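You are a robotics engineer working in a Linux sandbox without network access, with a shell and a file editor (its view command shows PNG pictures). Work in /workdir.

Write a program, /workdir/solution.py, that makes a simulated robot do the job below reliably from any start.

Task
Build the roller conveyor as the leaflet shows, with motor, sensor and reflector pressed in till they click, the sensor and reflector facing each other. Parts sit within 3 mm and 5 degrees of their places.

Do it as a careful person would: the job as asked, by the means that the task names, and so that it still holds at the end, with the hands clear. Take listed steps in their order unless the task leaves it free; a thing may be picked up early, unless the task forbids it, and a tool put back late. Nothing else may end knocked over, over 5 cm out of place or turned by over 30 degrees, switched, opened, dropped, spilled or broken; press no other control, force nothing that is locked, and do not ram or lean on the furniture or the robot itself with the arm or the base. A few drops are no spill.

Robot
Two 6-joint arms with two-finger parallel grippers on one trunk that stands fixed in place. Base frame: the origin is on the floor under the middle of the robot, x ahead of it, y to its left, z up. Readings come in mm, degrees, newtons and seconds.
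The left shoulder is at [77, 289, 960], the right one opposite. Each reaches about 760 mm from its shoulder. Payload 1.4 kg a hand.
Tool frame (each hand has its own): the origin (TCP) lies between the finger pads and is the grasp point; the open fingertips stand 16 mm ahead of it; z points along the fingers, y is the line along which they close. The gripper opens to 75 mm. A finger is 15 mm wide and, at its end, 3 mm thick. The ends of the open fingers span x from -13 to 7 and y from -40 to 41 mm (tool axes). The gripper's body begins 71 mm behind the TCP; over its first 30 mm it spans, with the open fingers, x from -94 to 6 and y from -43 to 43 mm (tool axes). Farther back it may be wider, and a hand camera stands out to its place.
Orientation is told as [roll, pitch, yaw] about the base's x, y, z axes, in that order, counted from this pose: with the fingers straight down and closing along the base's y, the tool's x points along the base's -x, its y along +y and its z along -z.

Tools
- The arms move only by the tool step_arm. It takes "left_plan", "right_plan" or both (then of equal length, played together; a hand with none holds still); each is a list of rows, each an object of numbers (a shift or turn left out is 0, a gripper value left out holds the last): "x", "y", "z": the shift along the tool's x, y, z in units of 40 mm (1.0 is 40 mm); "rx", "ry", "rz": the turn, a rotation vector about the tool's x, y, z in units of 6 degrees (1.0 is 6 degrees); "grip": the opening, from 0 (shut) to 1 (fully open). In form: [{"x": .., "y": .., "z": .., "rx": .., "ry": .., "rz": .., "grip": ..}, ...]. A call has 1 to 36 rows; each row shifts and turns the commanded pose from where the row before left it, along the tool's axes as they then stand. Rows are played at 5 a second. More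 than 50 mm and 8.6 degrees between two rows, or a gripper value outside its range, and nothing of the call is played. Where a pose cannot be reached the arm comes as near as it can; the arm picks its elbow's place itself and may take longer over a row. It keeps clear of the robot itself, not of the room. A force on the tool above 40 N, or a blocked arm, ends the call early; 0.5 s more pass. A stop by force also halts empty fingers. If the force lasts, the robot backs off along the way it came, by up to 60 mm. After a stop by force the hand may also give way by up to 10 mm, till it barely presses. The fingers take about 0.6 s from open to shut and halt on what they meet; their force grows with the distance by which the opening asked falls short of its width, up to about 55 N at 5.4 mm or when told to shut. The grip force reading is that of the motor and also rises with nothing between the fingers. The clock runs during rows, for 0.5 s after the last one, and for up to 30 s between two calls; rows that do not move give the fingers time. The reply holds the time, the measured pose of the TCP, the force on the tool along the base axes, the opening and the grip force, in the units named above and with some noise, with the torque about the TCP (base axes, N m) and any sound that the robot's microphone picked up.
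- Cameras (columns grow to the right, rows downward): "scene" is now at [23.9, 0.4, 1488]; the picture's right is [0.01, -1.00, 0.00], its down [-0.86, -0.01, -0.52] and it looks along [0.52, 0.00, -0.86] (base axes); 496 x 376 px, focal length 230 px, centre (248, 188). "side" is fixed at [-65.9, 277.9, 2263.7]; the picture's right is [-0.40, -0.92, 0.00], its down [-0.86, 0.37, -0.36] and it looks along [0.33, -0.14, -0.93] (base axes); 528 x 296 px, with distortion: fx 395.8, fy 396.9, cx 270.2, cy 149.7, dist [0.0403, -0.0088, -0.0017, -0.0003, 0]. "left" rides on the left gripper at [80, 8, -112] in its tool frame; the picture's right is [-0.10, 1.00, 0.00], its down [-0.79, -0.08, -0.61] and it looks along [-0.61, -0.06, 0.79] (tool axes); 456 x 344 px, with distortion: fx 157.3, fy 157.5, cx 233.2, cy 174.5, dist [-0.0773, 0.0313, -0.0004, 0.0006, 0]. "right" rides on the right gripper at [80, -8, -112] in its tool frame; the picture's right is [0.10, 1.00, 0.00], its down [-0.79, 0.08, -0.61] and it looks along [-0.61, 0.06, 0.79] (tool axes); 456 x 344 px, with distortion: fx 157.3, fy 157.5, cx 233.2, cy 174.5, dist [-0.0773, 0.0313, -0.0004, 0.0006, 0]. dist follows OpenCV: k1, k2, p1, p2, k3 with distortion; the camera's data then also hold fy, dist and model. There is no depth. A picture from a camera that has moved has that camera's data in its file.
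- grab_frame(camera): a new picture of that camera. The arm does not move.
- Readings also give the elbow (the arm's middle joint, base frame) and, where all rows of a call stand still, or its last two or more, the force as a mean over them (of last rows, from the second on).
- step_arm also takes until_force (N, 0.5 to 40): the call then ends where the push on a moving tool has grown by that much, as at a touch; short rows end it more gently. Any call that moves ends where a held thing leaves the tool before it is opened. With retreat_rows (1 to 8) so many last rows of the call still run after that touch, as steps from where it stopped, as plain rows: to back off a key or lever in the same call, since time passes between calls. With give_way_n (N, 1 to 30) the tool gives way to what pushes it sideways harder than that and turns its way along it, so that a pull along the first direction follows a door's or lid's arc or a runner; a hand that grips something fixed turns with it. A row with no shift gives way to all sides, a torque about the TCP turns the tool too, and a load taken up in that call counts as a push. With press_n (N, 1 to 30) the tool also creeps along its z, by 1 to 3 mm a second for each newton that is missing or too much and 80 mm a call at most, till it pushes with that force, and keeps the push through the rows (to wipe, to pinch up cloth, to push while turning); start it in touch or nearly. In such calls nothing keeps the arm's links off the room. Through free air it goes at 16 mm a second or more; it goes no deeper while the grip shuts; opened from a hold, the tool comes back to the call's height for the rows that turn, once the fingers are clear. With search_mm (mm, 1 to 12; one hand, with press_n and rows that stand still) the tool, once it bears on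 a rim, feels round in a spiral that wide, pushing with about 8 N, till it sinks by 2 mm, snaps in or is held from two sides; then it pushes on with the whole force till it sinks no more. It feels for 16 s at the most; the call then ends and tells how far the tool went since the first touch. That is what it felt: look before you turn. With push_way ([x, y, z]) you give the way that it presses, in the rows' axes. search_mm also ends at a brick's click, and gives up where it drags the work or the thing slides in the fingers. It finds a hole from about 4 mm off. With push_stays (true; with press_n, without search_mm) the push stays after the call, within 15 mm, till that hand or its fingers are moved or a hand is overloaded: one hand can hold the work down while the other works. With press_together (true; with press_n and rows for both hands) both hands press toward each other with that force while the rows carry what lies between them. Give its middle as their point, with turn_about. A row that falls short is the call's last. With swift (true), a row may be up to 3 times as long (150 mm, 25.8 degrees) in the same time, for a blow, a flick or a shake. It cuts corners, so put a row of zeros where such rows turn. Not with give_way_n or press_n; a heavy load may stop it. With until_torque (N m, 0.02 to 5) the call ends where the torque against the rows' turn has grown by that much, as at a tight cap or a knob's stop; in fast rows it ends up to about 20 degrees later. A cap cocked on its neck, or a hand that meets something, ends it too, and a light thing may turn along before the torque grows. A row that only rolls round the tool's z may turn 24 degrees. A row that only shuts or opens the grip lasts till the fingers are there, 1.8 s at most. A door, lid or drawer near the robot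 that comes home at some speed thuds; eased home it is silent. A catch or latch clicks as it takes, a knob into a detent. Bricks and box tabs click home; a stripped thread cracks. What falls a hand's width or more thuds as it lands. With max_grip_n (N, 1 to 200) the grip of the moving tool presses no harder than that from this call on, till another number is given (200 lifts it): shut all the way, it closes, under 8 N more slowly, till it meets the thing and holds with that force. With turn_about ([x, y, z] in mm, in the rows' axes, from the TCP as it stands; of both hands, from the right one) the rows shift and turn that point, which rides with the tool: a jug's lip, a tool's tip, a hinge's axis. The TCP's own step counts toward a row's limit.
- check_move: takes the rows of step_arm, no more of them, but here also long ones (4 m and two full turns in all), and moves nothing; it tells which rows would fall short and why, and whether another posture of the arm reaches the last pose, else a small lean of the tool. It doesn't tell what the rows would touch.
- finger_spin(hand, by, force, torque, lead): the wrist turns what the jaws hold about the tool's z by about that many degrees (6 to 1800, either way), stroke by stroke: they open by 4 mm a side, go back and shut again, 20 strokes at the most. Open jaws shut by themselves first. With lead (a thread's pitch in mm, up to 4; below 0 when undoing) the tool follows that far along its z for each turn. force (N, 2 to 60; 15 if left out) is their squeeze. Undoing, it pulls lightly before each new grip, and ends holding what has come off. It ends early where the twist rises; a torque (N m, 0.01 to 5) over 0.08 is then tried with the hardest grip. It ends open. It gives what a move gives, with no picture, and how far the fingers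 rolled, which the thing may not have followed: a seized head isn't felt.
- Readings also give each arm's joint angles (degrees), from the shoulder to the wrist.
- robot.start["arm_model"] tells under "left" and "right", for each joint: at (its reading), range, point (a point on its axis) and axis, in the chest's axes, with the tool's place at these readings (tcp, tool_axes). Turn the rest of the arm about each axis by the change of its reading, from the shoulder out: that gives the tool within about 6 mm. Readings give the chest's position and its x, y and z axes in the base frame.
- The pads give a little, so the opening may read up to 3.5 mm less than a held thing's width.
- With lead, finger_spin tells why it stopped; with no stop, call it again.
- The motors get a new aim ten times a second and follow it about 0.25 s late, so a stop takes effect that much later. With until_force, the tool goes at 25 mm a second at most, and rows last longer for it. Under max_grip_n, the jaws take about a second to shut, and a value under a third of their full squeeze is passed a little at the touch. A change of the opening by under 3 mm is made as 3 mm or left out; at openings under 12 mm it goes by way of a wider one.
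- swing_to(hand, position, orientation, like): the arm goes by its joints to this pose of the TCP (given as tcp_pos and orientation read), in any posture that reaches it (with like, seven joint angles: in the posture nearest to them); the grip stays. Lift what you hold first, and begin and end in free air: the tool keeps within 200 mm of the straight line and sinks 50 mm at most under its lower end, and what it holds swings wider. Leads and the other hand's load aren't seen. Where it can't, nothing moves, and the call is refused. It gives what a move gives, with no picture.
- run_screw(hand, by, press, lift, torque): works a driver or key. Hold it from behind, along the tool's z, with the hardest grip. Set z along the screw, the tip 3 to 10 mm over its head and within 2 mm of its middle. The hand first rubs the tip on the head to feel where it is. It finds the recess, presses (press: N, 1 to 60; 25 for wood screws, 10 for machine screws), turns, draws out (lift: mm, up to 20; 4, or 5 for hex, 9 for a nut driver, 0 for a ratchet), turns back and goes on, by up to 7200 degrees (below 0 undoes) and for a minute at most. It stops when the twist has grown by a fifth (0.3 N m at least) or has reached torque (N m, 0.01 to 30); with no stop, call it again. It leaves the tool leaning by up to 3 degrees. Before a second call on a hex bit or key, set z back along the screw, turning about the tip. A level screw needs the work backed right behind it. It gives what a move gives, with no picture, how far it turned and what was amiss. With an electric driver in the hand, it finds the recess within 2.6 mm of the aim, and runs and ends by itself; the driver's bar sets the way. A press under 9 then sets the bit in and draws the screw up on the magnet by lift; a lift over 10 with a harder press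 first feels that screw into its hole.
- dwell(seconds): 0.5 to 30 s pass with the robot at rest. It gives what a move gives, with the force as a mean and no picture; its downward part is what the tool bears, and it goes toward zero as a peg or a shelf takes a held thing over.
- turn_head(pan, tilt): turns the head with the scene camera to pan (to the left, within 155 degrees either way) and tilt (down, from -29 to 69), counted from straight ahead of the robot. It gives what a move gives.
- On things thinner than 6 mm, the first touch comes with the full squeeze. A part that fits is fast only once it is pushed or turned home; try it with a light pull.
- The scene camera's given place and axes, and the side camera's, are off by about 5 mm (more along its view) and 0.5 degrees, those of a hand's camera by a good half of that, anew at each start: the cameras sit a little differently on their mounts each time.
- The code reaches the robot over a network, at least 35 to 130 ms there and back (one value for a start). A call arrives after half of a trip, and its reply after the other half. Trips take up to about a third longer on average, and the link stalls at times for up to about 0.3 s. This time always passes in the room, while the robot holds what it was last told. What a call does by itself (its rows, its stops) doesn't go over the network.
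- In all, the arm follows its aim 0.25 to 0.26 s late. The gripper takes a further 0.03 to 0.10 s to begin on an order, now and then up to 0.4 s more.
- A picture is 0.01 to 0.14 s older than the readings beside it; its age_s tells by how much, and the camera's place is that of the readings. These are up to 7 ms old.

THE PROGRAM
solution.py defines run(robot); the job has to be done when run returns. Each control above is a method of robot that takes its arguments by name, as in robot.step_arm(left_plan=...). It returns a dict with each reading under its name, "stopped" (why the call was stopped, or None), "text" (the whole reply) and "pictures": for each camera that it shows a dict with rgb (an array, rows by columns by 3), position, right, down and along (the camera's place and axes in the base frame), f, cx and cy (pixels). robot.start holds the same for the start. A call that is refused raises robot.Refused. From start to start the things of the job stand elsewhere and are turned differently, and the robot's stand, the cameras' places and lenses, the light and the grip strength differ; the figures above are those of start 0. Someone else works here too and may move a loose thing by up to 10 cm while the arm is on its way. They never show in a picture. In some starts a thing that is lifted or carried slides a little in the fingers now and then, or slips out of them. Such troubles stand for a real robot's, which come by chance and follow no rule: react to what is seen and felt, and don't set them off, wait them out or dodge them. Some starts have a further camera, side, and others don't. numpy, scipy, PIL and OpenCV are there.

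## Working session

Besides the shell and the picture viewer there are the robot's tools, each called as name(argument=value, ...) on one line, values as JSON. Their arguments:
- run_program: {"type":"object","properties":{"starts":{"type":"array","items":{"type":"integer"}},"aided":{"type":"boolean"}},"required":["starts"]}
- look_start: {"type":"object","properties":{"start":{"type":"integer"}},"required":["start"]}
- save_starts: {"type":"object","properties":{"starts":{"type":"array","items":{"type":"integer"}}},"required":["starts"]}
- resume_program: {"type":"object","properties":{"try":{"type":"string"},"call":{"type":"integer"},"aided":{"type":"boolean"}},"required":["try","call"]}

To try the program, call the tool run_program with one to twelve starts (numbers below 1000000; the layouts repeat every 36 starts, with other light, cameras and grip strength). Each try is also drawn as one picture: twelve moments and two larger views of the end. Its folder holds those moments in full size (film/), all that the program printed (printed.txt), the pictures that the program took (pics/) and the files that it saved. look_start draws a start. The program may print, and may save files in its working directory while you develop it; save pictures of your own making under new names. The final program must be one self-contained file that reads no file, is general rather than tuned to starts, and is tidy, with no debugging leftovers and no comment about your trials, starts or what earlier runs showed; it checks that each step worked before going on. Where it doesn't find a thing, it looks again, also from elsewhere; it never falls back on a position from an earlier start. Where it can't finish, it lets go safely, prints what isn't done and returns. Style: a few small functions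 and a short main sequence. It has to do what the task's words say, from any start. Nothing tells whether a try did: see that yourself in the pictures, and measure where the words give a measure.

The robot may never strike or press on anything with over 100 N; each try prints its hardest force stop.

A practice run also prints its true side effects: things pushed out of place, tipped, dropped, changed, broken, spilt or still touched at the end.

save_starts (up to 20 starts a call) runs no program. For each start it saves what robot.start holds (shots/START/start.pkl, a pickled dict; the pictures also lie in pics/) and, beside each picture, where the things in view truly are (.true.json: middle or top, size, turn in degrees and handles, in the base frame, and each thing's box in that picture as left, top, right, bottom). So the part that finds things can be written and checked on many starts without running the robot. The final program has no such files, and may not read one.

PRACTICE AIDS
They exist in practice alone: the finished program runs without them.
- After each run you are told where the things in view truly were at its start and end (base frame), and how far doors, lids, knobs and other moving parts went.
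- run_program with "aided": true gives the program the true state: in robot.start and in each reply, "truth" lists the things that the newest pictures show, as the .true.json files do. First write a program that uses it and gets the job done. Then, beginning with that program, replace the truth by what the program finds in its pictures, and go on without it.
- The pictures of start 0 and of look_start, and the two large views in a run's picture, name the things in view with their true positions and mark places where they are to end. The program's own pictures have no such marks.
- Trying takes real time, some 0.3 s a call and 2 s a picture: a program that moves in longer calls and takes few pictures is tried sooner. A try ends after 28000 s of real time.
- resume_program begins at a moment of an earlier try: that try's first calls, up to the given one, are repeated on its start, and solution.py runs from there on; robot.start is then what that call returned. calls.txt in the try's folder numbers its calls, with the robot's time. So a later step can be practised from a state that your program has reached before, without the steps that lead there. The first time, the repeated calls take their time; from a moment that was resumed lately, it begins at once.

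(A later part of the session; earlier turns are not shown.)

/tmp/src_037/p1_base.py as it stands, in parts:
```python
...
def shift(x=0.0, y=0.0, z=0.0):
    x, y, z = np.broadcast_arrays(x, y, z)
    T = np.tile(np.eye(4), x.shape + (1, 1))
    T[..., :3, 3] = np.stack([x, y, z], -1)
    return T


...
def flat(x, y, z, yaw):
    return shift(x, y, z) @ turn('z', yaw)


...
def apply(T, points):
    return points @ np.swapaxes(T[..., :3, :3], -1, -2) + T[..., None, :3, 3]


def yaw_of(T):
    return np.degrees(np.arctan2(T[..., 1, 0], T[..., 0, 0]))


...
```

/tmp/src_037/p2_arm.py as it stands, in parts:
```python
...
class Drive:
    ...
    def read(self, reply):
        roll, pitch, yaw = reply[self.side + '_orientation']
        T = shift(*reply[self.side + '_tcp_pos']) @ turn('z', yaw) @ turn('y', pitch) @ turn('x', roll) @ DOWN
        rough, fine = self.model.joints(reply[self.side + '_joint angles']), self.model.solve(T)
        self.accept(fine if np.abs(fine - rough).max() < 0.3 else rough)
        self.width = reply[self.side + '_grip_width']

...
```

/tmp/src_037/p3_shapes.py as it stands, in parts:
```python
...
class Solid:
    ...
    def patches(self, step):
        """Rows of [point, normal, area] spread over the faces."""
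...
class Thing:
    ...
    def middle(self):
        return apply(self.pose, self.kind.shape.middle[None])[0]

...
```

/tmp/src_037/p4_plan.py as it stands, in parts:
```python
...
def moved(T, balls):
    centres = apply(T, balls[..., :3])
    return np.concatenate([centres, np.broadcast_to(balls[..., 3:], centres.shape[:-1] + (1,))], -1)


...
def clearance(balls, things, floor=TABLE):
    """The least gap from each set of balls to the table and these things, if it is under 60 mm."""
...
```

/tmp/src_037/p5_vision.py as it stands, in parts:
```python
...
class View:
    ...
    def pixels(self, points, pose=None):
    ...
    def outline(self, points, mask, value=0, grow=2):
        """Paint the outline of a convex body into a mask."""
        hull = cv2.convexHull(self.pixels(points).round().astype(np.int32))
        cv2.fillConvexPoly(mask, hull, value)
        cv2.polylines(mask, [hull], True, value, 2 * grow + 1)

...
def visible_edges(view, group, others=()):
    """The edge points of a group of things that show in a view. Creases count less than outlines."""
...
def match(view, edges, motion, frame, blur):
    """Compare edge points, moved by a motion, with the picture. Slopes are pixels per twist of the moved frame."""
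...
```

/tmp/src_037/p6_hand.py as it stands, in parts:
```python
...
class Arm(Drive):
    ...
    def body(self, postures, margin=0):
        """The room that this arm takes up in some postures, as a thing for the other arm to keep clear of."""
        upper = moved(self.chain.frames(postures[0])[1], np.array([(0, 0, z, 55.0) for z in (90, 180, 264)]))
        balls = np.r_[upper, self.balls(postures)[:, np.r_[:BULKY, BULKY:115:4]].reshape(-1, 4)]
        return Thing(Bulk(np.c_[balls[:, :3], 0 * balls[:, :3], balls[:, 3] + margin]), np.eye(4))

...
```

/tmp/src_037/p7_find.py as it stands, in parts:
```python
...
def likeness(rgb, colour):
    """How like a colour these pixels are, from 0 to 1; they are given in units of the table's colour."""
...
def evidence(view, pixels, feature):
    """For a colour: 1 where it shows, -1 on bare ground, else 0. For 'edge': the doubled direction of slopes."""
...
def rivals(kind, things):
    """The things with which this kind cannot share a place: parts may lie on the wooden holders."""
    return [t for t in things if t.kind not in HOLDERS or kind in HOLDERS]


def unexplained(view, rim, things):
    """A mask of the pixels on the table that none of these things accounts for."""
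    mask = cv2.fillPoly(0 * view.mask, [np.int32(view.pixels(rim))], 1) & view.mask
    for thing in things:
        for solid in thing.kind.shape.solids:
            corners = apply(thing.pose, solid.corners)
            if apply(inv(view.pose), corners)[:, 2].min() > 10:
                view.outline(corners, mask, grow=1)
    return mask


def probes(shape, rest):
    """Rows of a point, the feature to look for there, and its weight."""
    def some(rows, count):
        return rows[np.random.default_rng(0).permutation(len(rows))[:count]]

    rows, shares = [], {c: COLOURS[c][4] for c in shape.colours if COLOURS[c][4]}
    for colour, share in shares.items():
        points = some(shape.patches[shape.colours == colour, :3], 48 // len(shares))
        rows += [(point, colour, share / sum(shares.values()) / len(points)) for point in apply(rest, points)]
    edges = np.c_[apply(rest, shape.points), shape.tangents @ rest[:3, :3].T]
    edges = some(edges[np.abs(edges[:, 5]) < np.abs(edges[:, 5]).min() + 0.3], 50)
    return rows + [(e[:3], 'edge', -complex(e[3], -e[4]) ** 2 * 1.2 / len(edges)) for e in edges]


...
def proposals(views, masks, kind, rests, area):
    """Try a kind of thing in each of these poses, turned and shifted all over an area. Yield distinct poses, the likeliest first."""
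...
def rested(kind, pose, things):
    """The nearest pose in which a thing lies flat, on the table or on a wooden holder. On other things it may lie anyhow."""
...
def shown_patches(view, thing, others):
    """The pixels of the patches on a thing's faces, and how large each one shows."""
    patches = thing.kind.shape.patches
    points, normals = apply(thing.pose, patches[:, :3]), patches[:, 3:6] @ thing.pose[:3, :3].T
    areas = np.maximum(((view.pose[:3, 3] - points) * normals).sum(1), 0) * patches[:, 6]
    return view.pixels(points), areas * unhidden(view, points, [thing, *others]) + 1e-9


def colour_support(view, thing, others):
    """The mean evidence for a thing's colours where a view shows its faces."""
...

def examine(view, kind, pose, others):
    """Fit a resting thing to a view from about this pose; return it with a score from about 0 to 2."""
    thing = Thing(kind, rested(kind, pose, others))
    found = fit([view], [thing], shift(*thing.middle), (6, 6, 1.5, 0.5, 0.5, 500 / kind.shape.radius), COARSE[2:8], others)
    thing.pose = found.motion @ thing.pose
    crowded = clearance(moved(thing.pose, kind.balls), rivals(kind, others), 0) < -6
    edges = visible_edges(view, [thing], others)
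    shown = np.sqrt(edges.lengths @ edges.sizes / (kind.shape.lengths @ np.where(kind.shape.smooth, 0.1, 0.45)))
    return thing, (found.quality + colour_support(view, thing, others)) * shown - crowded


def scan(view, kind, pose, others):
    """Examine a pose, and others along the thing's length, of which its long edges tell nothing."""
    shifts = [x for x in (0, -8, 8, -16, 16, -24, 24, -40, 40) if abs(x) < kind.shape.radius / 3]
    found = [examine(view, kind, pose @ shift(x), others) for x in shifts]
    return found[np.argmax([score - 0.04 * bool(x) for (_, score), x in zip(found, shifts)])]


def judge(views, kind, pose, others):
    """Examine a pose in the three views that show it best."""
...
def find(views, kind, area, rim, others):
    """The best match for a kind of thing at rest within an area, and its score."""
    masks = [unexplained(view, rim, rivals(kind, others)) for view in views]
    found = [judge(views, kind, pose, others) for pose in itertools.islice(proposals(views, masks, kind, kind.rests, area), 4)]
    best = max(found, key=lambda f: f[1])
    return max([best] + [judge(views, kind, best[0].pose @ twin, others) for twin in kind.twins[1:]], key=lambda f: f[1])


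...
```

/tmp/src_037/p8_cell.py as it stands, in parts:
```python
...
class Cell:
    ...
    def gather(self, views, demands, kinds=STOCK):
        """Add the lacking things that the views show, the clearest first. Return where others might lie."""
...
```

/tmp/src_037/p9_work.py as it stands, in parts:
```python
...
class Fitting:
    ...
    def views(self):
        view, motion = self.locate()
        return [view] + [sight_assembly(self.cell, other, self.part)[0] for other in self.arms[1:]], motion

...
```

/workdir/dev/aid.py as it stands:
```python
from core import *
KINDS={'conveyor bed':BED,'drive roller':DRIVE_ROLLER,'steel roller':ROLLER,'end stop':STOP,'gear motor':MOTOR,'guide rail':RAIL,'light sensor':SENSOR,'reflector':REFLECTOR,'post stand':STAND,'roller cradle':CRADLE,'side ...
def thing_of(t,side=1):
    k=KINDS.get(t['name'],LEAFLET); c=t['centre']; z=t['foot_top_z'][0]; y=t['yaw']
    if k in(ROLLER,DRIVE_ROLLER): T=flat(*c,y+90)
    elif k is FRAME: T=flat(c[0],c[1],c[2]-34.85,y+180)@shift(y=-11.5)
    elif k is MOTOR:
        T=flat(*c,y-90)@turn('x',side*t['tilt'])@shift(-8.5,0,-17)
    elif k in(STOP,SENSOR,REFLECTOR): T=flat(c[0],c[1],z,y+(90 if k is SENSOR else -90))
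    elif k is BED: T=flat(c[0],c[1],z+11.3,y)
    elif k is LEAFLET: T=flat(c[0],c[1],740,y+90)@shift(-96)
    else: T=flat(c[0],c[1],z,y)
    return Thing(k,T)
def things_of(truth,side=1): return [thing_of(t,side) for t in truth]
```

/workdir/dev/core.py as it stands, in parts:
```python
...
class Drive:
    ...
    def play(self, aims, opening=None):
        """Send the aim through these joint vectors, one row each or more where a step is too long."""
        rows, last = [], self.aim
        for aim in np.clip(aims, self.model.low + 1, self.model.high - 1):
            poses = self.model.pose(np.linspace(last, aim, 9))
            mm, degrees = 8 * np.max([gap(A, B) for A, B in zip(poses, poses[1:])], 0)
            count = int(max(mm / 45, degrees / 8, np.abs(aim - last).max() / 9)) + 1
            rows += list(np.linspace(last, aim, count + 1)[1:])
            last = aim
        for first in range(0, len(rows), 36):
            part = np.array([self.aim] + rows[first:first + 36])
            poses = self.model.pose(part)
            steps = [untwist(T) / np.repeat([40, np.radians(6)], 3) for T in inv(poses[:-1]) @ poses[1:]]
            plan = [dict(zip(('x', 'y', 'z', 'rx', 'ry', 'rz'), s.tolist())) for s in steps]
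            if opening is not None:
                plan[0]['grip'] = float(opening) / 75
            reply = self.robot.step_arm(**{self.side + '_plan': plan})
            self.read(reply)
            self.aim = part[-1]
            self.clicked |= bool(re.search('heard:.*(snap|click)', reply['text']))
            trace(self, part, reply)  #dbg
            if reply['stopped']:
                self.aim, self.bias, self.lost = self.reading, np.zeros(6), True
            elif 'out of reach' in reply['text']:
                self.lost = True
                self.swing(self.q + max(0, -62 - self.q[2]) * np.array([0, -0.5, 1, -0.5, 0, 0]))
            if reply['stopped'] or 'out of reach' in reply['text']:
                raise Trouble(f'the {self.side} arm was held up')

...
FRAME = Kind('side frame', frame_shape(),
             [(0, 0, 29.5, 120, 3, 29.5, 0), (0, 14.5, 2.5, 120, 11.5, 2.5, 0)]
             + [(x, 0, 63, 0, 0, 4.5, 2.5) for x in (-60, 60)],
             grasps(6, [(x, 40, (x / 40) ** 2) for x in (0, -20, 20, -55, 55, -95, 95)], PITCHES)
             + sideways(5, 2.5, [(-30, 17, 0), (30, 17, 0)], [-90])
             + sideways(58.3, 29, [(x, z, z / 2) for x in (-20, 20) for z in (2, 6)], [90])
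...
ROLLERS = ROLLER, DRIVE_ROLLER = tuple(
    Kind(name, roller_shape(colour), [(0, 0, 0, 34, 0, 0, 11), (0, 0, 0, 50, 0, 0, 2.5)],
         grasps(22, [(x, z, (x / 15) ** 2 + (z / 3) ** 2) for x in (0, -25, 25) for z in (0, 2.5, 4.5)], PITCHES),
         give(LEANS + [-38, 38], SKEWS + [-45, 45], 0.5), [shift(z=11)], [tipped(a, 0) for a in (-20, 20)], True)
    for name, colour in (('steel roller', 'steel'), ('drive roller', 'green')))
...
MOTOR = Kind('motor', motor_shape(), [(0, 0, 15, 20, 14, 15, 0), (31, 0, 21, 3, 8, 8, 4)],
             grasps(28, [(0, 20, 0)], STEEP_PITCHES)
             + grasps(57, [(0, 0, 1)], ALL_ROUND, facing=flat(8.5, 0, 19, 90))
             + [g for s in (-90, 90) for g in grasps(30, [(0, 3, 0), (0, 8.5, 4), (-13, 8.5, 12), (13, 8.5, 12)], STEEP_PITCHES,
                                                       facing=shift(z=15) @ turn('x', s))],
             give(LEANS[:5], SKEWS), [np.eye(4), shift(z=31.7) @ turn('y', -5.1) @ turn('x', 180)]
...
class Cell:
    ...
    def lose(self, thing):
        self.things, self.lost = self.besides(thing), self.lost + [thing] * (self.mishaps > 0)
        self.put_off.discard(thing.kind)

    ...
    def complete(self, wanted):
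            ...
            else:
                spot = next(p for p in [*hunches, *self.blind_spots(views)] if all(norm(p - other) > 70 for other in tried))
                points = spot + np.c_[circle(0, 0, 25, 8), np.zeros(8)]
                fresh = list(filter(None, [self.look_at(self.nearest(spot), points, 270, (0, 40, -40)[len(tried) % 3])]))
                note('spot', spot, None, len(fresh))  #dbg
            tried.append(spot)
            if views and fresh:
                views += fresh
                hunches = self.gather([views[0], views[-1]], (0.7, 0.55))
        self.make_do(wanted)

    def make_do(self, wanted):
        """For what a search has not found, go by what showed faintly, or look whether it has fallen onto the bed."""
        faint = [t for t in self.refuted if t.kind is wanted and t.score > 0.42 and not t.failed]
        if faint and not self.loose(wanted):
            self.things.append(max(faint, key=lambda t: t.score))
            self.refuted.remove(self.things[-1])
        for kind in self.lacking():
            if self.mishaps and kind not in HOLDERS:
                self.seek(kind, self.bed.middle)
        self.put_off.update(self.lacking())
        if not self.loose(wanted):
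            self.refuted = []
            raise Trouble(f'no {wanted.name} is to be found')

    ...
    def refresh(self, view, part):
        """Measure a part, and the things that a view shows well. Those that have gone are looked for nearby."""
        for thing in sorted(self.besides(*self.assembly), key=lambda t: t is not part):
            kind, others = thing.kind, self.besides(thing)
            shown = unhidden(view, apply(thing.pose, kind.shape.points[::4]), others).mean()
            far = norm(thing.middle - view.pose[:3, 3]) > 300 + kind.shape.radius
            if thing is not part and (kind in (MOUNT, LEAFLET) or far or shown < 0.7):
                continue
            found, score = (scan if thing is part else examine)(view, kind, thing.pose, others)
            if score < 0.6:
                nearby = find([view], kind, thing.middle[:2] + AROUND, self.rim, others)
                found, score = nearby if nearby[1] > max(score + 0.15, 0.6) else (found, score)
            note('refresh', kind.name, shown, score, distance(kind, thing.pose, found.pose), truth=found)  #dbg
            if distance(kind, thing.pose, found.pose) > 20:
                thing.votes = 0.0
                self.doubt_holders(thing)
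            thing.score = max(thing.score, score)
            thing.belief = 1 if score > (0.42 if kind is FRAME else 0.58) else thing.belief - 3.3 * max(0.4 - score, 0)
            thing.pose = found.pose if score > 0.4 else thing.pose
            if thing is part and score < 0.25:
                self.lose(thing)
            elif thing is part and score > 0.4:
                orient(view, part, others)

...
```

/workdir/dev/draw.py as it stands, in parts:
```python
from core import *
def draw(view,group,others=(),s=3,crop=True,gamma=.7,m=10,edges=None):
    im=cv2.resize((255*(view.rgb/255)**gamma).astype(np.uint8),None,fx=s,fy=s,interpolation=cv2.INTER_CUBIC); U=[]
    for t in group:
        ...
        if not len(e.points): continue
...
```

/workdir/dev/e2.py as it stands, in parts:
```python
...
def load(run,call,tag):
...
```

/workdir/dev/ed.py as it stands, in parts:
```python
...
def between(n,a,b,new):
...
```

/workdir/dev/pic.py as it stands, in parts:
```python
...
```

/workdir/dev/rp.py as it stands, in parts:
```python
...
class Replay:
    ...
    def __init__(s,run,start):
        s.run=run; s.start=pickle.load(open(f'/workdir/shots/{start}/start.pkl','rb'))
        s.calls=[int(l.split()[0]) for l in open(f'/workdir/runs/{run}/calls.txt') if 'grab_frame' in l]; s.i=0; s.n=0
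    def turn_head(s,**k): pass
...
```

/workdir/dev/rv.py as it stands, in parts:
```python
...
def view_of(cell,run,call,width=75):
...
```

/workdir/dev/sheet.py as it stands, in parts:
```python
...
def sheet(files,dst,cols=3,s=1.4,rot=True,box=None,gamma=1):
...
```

View /workdir/view/a.png

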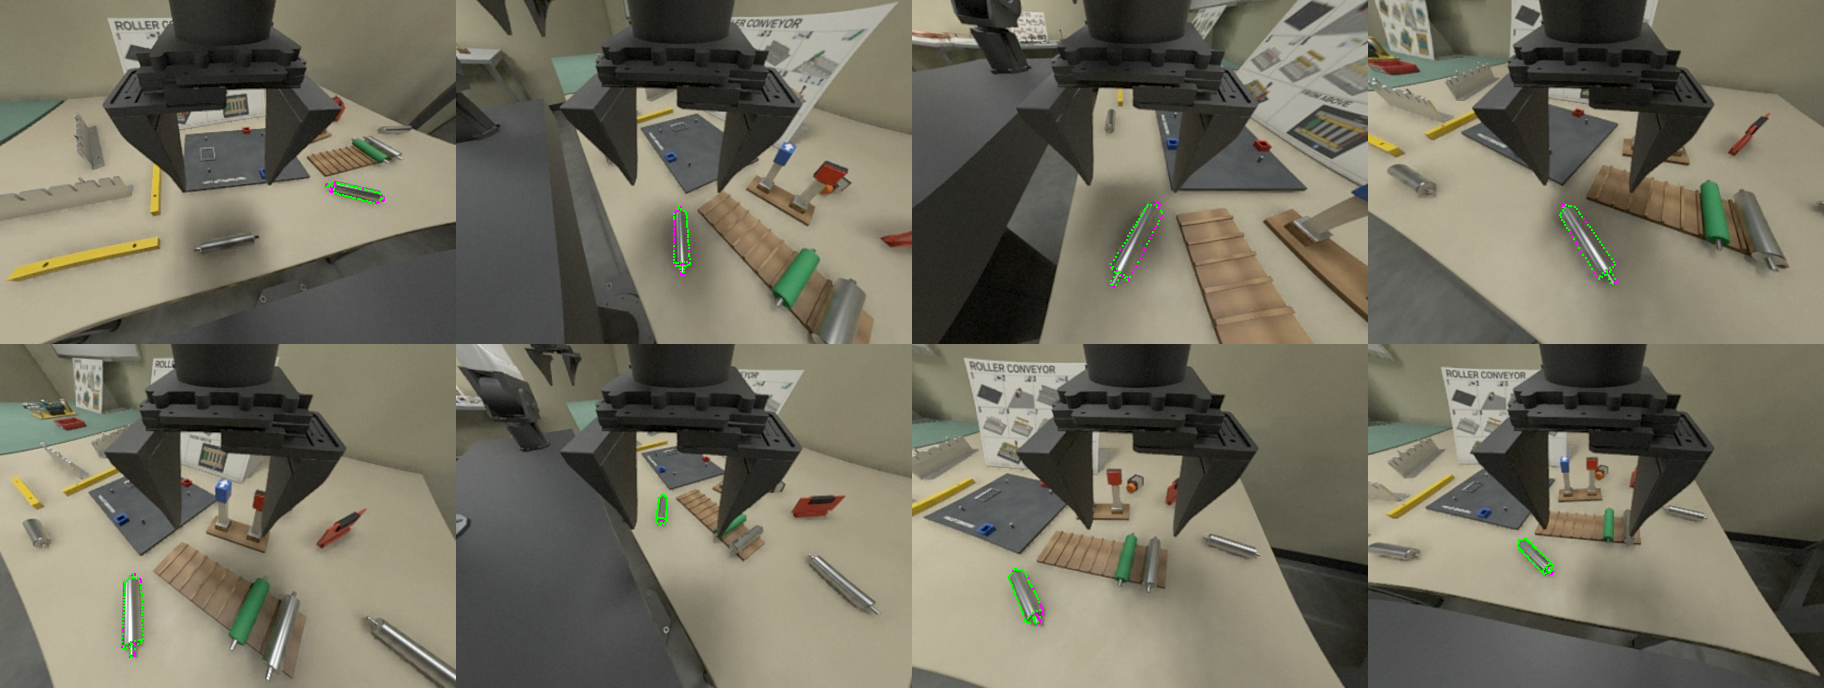

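```bash
cd /workdir/runs; python - <<'EOF'
import glob,re,numpy as np,collections
ph=collections.defaultdict(list); tr=collections.defaultdict(list)
for f in sorted(glob.glob('03[0356]_start*/notes.txt')):
    L=open(f).read().splitlines(); seq=[]
    for i,l in enumerate(L):
        m=re.match(r'(\d+) \d+s spot \[.*\] (.*) (\d)$',l)
        if not m or m[2]=='None': continue
        R=[re.match(rf'{m[1]} \d+s refresh {m[2]} (\S+) (\S+) (\S+)(?: off \[(.*)\])?',x) for x in L[max(0,i-12):i]]; R=[r for r in R if r]
        if not R: continue
        r=R[0]; off=np.linalg.norm(np.array(r[4].split(),float)) if r[4] else 999
        if m[3]=='1': seq.append([m[2],[],[]])
        if seq: seq[-1][1].append(float(r[2])); seq[-1][2].append(round(off))
    for k,S,O in seq:
        if max(S)<0.58 or min(O)>28: print(f[:12],k,S,O)
EOF
```

```text
030_start25/ reflector [0.69] [32]
030_start25/ sensor [0.7] [32]
030_start25/ stand [-0.11] [74]
030_start28/ steel roller [0.35, 0.41, 0.39] [554, 554, 554]
030_start28/ sensor [0.41, 0.7] [118, 34]
030_start28/ sensor [0.75] [90]
030_start28/ side frame [0.13] [158]
030_start30/ steel roller [0.14] [19]
030_start32/ side frame [0.56] [7]
030_start35/ drive roller [0.61] [380]
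030_start35/ steel roller [0.62] [165]
030_start7/n side frame [0.52] [10]
033_start72/ side frame [0.52] [8]
033_start75/ side frame [0.03] [274]
033_start75/ side frame [0.57] [11]
033_start83/ side frame [0.43] [11]
033_start89/ steel roller [0.41, 0.46, 0.53] [11, 9, 7]
035_start112 steel roller [0.42, 0.44, 0.56] [8, 8, 10]
035_start112 steel roller [0.55, 0.56, 0.57] [420, 420, 420]
035_start112 steel roller [0.38, 0.5, 0.52] [332, 339, 339]
035_start112 steel roller [0.37, 0.46, 0.55] [10, 11, 15]
035_start112 steel roller [0.28, 0.36, 0.28] [222, 223, 222]
035_start112 steel roller [0.38, 0.52, 0.57] [9, 10, 16]
035_start114 guide rail [0.46, 0.49, 0.38] [319, 321, 306]
035_start114 guide rail [0.43, 0.47, 0.41] [320, 321, 321]
035_start117 guide rail [0.36, 0.26, 0.34] [577, 580, 564]
035_start128 sensor [0.26, 0.48, 0.19] [523, 517, 524]
035_start129 side frame [0.55] [6]
035_start130 steel roller [0.3, 0.32, 0.24] [657, 641, 649]
035_start131 steel roller [0.4, 0.33, 0.46] [600, 600, 598]
036_start112 steel roller [0.36, 0.36, 0.36] [11, 7, 11]
036_start112 steel roller [0.42, 0.37, 0.46] [8, 8, 12]
036_start112 steel roller [0.65] [62]
036_start145 side frame [0.55] [10]
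036_start147 side frame [0.15] [349]
036_start147 side frame [0.48] [4]
036_start151 side frame [0.56] [4]
036_start155 side frame [0.56] [19]
036_start155 motor [-0.55] [91]
```

```bash
cd /workdir/dev; python pic.py 5 0.78 037s157:71 037s157:495 037s157:509 037s157:513 037s157:516 037s157:695 037s157:698 037s157:701 037s157:704 037s157:708 037s157:719 037s157:722 037s157:724 037s157:743 037s157:748
```

```text
(no output)
```

View /workdir/view/a.png

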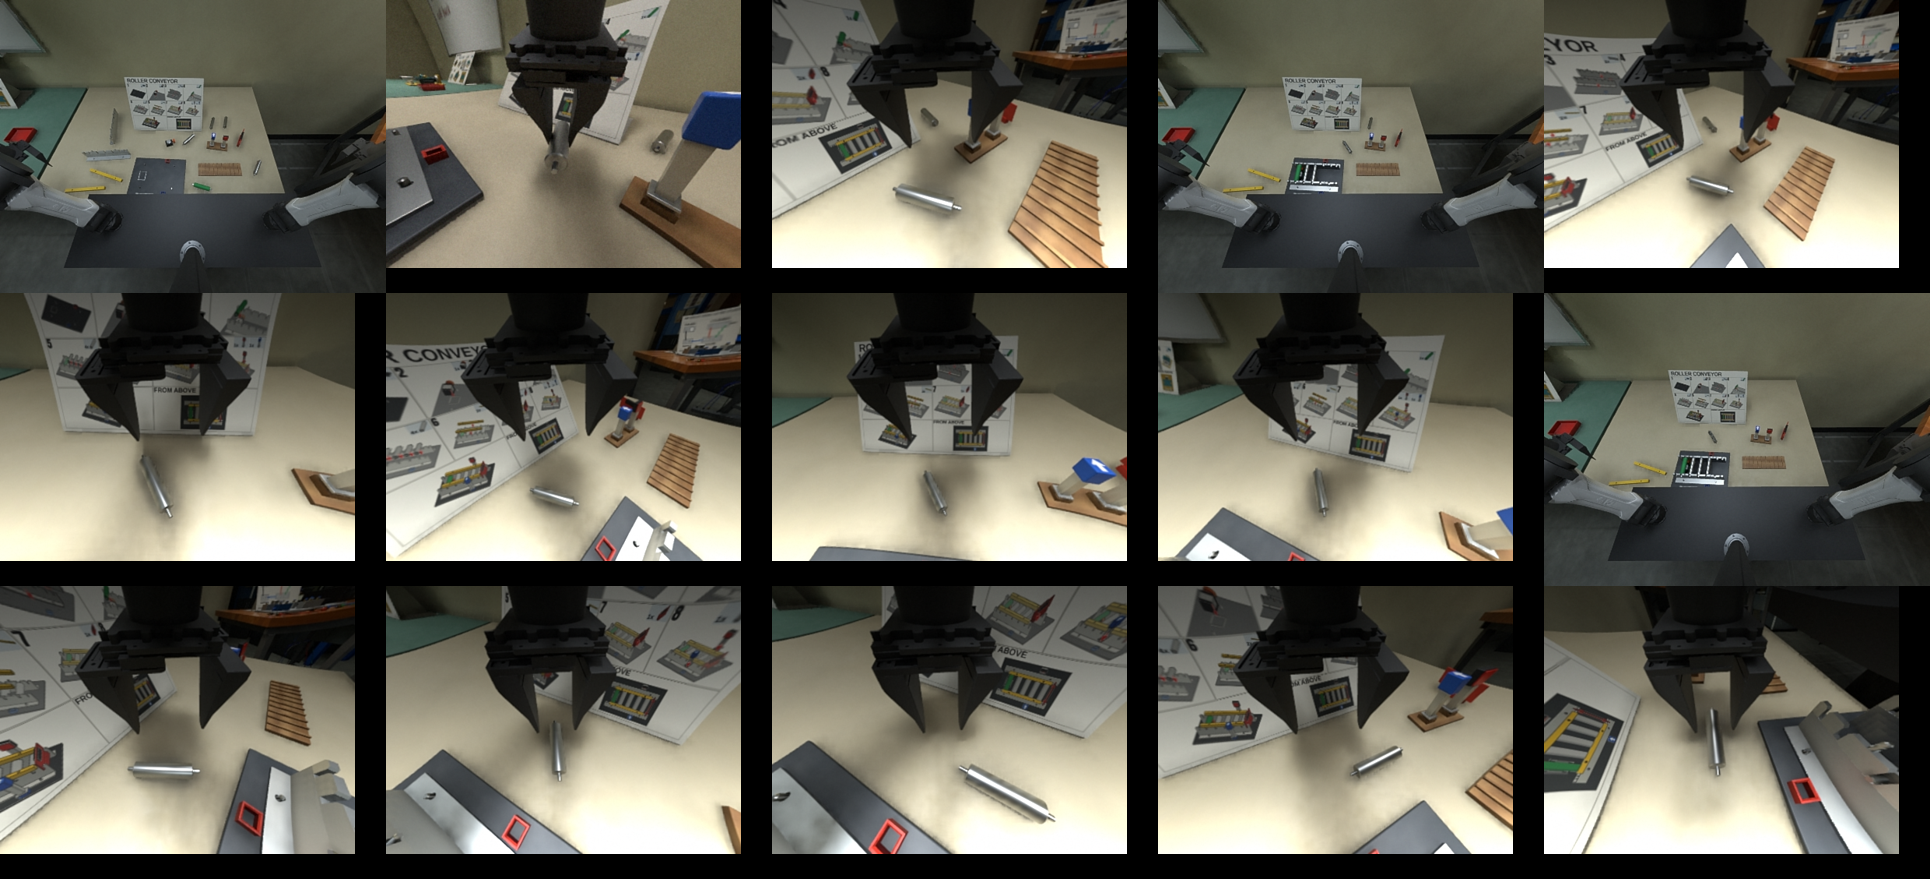

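```bash
cd /workdir/dev; cat > rp9.py <<'EOF'
from rp import *
import harness
cell,i=pickle.load(open('/tmp/rp157.pkl','rb')); run='037_start157'
O=[t for t in cell.things if t.kind not in (*ROLLERS,MOTOR,FRAME)]
for c in (509,516,695,698,701,704,719):
    v=view_of(cell,run,c); t,s=find([v],ROLLER,np.array([480,100])+1.5*AROUND,cell.rim,O)
    px,ar=shown_patches(v,t,O); body=ar*(np.abs(ROLLER.shape.patches[:,0])<40)
    print(c,t.middle.round(),round(yaw_of(t.pose)),round(s,2),'colour',round(colour_support(v,t,O),2),'green',round(evidence(v,px,'green')@body/body.sum(),2))
EOF
python rp9.py; sed -n "495,509p;681,695p" ../runs/037_start157/calls.txt | sed 's/step_arm/s/; s/grab_frame/G/; s/ s / /' | tr '\n' ';'
```

```text
509 [576.  49. 751.] 88 -0.2 colour 0.1 green -0.05
516 [445.  19. 750.] 31 0.83 colour 0.06 green -0.04
695 [465. 144. 751.] 30 0.46 colour 0.06 green -0.08
698 [463. 147. 751.] 32 0.6 colour 0.03 green -0.02
701 [456. 148. 751.] 30 0.47 colour 0.0 green -0.04
704 [467. 138. 751.] 32 0.68 colour 0.12 green 0.01
719 [464. 146. 749.] 31 0.45 colour -0.0 green -0.07
495 1049.6 G;496 1051.7 s;497 1052.7 s;498 1053.6 s;499 1055.2 s;500 1056.4 s;501 1057.3 s;502 1058.3 s;503 1060.7 s;504 1071.2 s;505 1073.4 s;506 1074.2 swing_to;507 1081.4 s;508 1082.2 swing_to;509 1082.2 G;681 1360.8 G;682 1362.9 s;683 1364.1 s;684 1365.7 s;685 1367.0 s;686 1368.2 s;687 1369.1 s;688 1370.3 s;689 1372.2 s;690 1382.3 s;691 1383.7 s;692 1384.5 swing_to;693 1390.7 s;694 1391.5 swing_to;695 1391.6 G;
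```

```bash
cd /workdir/dev; cat > rp9.py <<'EOF'
from rp import *
import harness
from draw import draw
from sheet import sheet
cell,i=pickle.load(open('/tmp/rp157.pkl','rb')); run='037_start157'
O=[t for t in cell.things if t.kind not in (*ROLLERS,MOTOR,FRAME)]; ims=[]; im2=[]
for c,P in ((509,flat(445,19,751,31)),(695,flat(463,146,751,31)),(701,flat(463,146,751,31)),(719,flat(463,146,751,31))):
    v=view_of(cell,run,c); t,s=scan(v,ROLLER,P,O); print(c,round(s,2),t.middle.round(1),round(yaw_of(t.pose)))
    x,y=(v.pixels(t.middle[None])[0]).astype(int); im=draw(v,[t],s=4,crop=False)
    ims.append(np.ascontiguousarray(im[max(0,4*y-200):4*y+200,max(0,4*x-220):4*x+220][::-1,::-1]))
    m=unexplained(v,cell.rim,O); im2.append(cv2.resize(np.uint8(np.clip(v.tones*180,0,255)*(0.5+0.5*m[...,None]))[::-1,::-1],(440,332)))
sheet(ims+im2,'/workdir/view/a.png',4,1,False)
EOF
python rp9.py
```

```text
509 0.66 [445.3  19.4 750.1] 31
695 0.39 [460.8 148.2 750.8] 32
701 0.52 [461.3 149.8 751. ] 34
719 0.52 [463.4 146.3 749. ] 30
```

View /workdir/view/a.png

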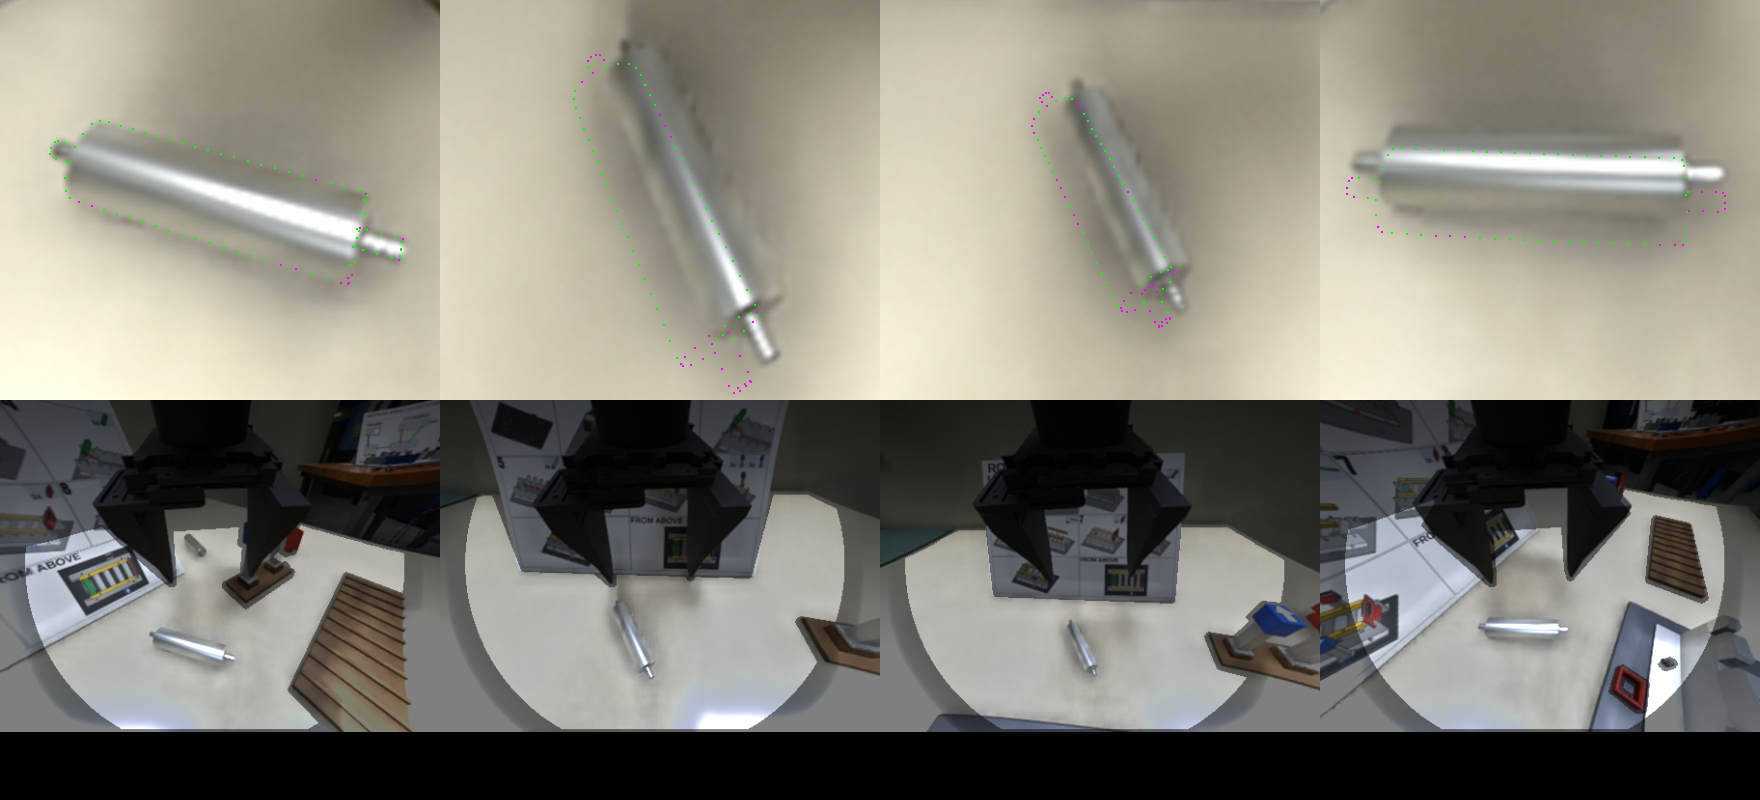

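```bash
cd /workdir/dev; grep -n "def examine" -A12 ../src/p7_find.py | grep -n dbg; ./E <<'EOF'
between(7,'def unexplained(','def probes(','''def unexplained(view, rim, things):
    """A mask of the pixels on the table that none of these things accounts for. The leaflet accounts for no red or blue."""
    mask = cv2.fillPoly(0 * view.mask, [np.int32(view.pixels(rim))], 1) & view.mask
    vivid = mask & (likeness(view.tones, 'blue') + likeness(view.tones, 'red') > 0.1)
    for thing in sorted(things, key=lambda t: t.kind is not LEAFLET):
        for solid in thing.kind.shape.solids:
            points = apply(thing.pose, solid.corners)
            if thing.kind in (LEAFLET, MOUNT, BED):
                points = np.linspace(points[:, None], points[None], 12).reshape(-1, 3)
            points = points[apply(inv(view.pose), points)[:, 2] > 10]
            if len(points):
                view.outline(points, mask, grow=1)
        mask |= vivid * (thing.kind is LEAFLET)
    return mask


''')
between(7,'def examine(','def scan(','''def examine(view, kind, pose, others):
    """Fit a resting thing to a view from about this pose; return it with a score from about 0 to 2."""
    options = []
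    for aside in (0, -7, 7) if kind is ROLLER else [0]:      # a steel roller's gleam is easily taken for its edge
        thing = Thing(kind, rested(kind, pose, others) @ shift(y=aside))
        found = fit([view], [thing], shift(*thing.middle), (6, 6, 1.5, 0.5, 0.5, 500 / kind.shape.radius), COARSE[2:8], others)
        thing.pose = found.motion @ thing.pose
        crowded = clearance(moved(thing.pose, kind.balls), rivals(kind, others), 0) < -6
        edges = visible_edges(view, [thing], others)
        shown = np.sqrt(edges.lengths @ edges.sizes / (kind.shape.lengths @ np.where(kind.shape.smooth, 0.1, 0.45)))
        options.append((thing, (found.quality + colour_support(view, thing, others)) * shown - crowded - 0.03 * bool(aside)))
    return max(options, key=lambda option: option[1])


''')
sub(7,'''    found = [judge(views, kind, pose, others) for pose in itertools.islice(proposals(views, masks, kind, kind.rests, area), 4)]
    best = max(found, key=lambda f: f[1])''','''    poses = [*itertools.islice(proposals(views, masks, kind, kind.rests, area), 4),
             *[t.pose @ flat(x, 0, 8, 90) for t in others if t.kind is STAND and kind in POSTS for x in (-32.5, 32.5)]]
    best = max((judge(views, kind, pose, others) for pose in poses), key=lambda f: f[1])''')
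sub(8,'''self.lost + [thing] * (self.mishaps > 0)''','''self.lost + [thing] * (self.mishaps > 0 or thing.score > 0.6)''')
sub(8,'''                hunches = self.gather([views[0], views[-1]], (0.7, 0.55))''','''                self.gather(views[-1:], (0.7,))
                hunches = self.gather([views[0], views[-1]], (0.7, 0.55))''')
sub(8,'(0.42 if kind is FRAME else 0.58)','(0.44 if kind in (FRAME, ROLLER) else 0.58)')
sub(8,'t.score > 0.42 and not t.failed','t.score > 0.35 and not t.failed')
EOF
python rp9.py; python rp8.py
```

```text
509 0.66 [445.3  19.4 750.1] 31
695 0.57 [466.7 139.7 751.3] 31
701 0.65 [466.8 140.3 750.8] 30
719 0.52 [463.4 146.3 749. ] 30
88 1.0 415 0.81 0.06 [300. -13. 751.]
93 1.0 267 0.5 0.01 [290.  -7. 751.]
96 1.0 191 0.49 0.04 [290.  -3. 751.]
99 1.0 190 0.51 -0.01 [300. -10. 749.]
105 1.0 279 0.72 -0.02 [301. -14. 750.]
135 1.0 391 0.96 0.0 [299. -10. 751.]
141 1.0 310 0.72 -0.03 [300. -13. 751.]
160 1.0 326 0.87 -0.03 [300. -12. 751.]
```

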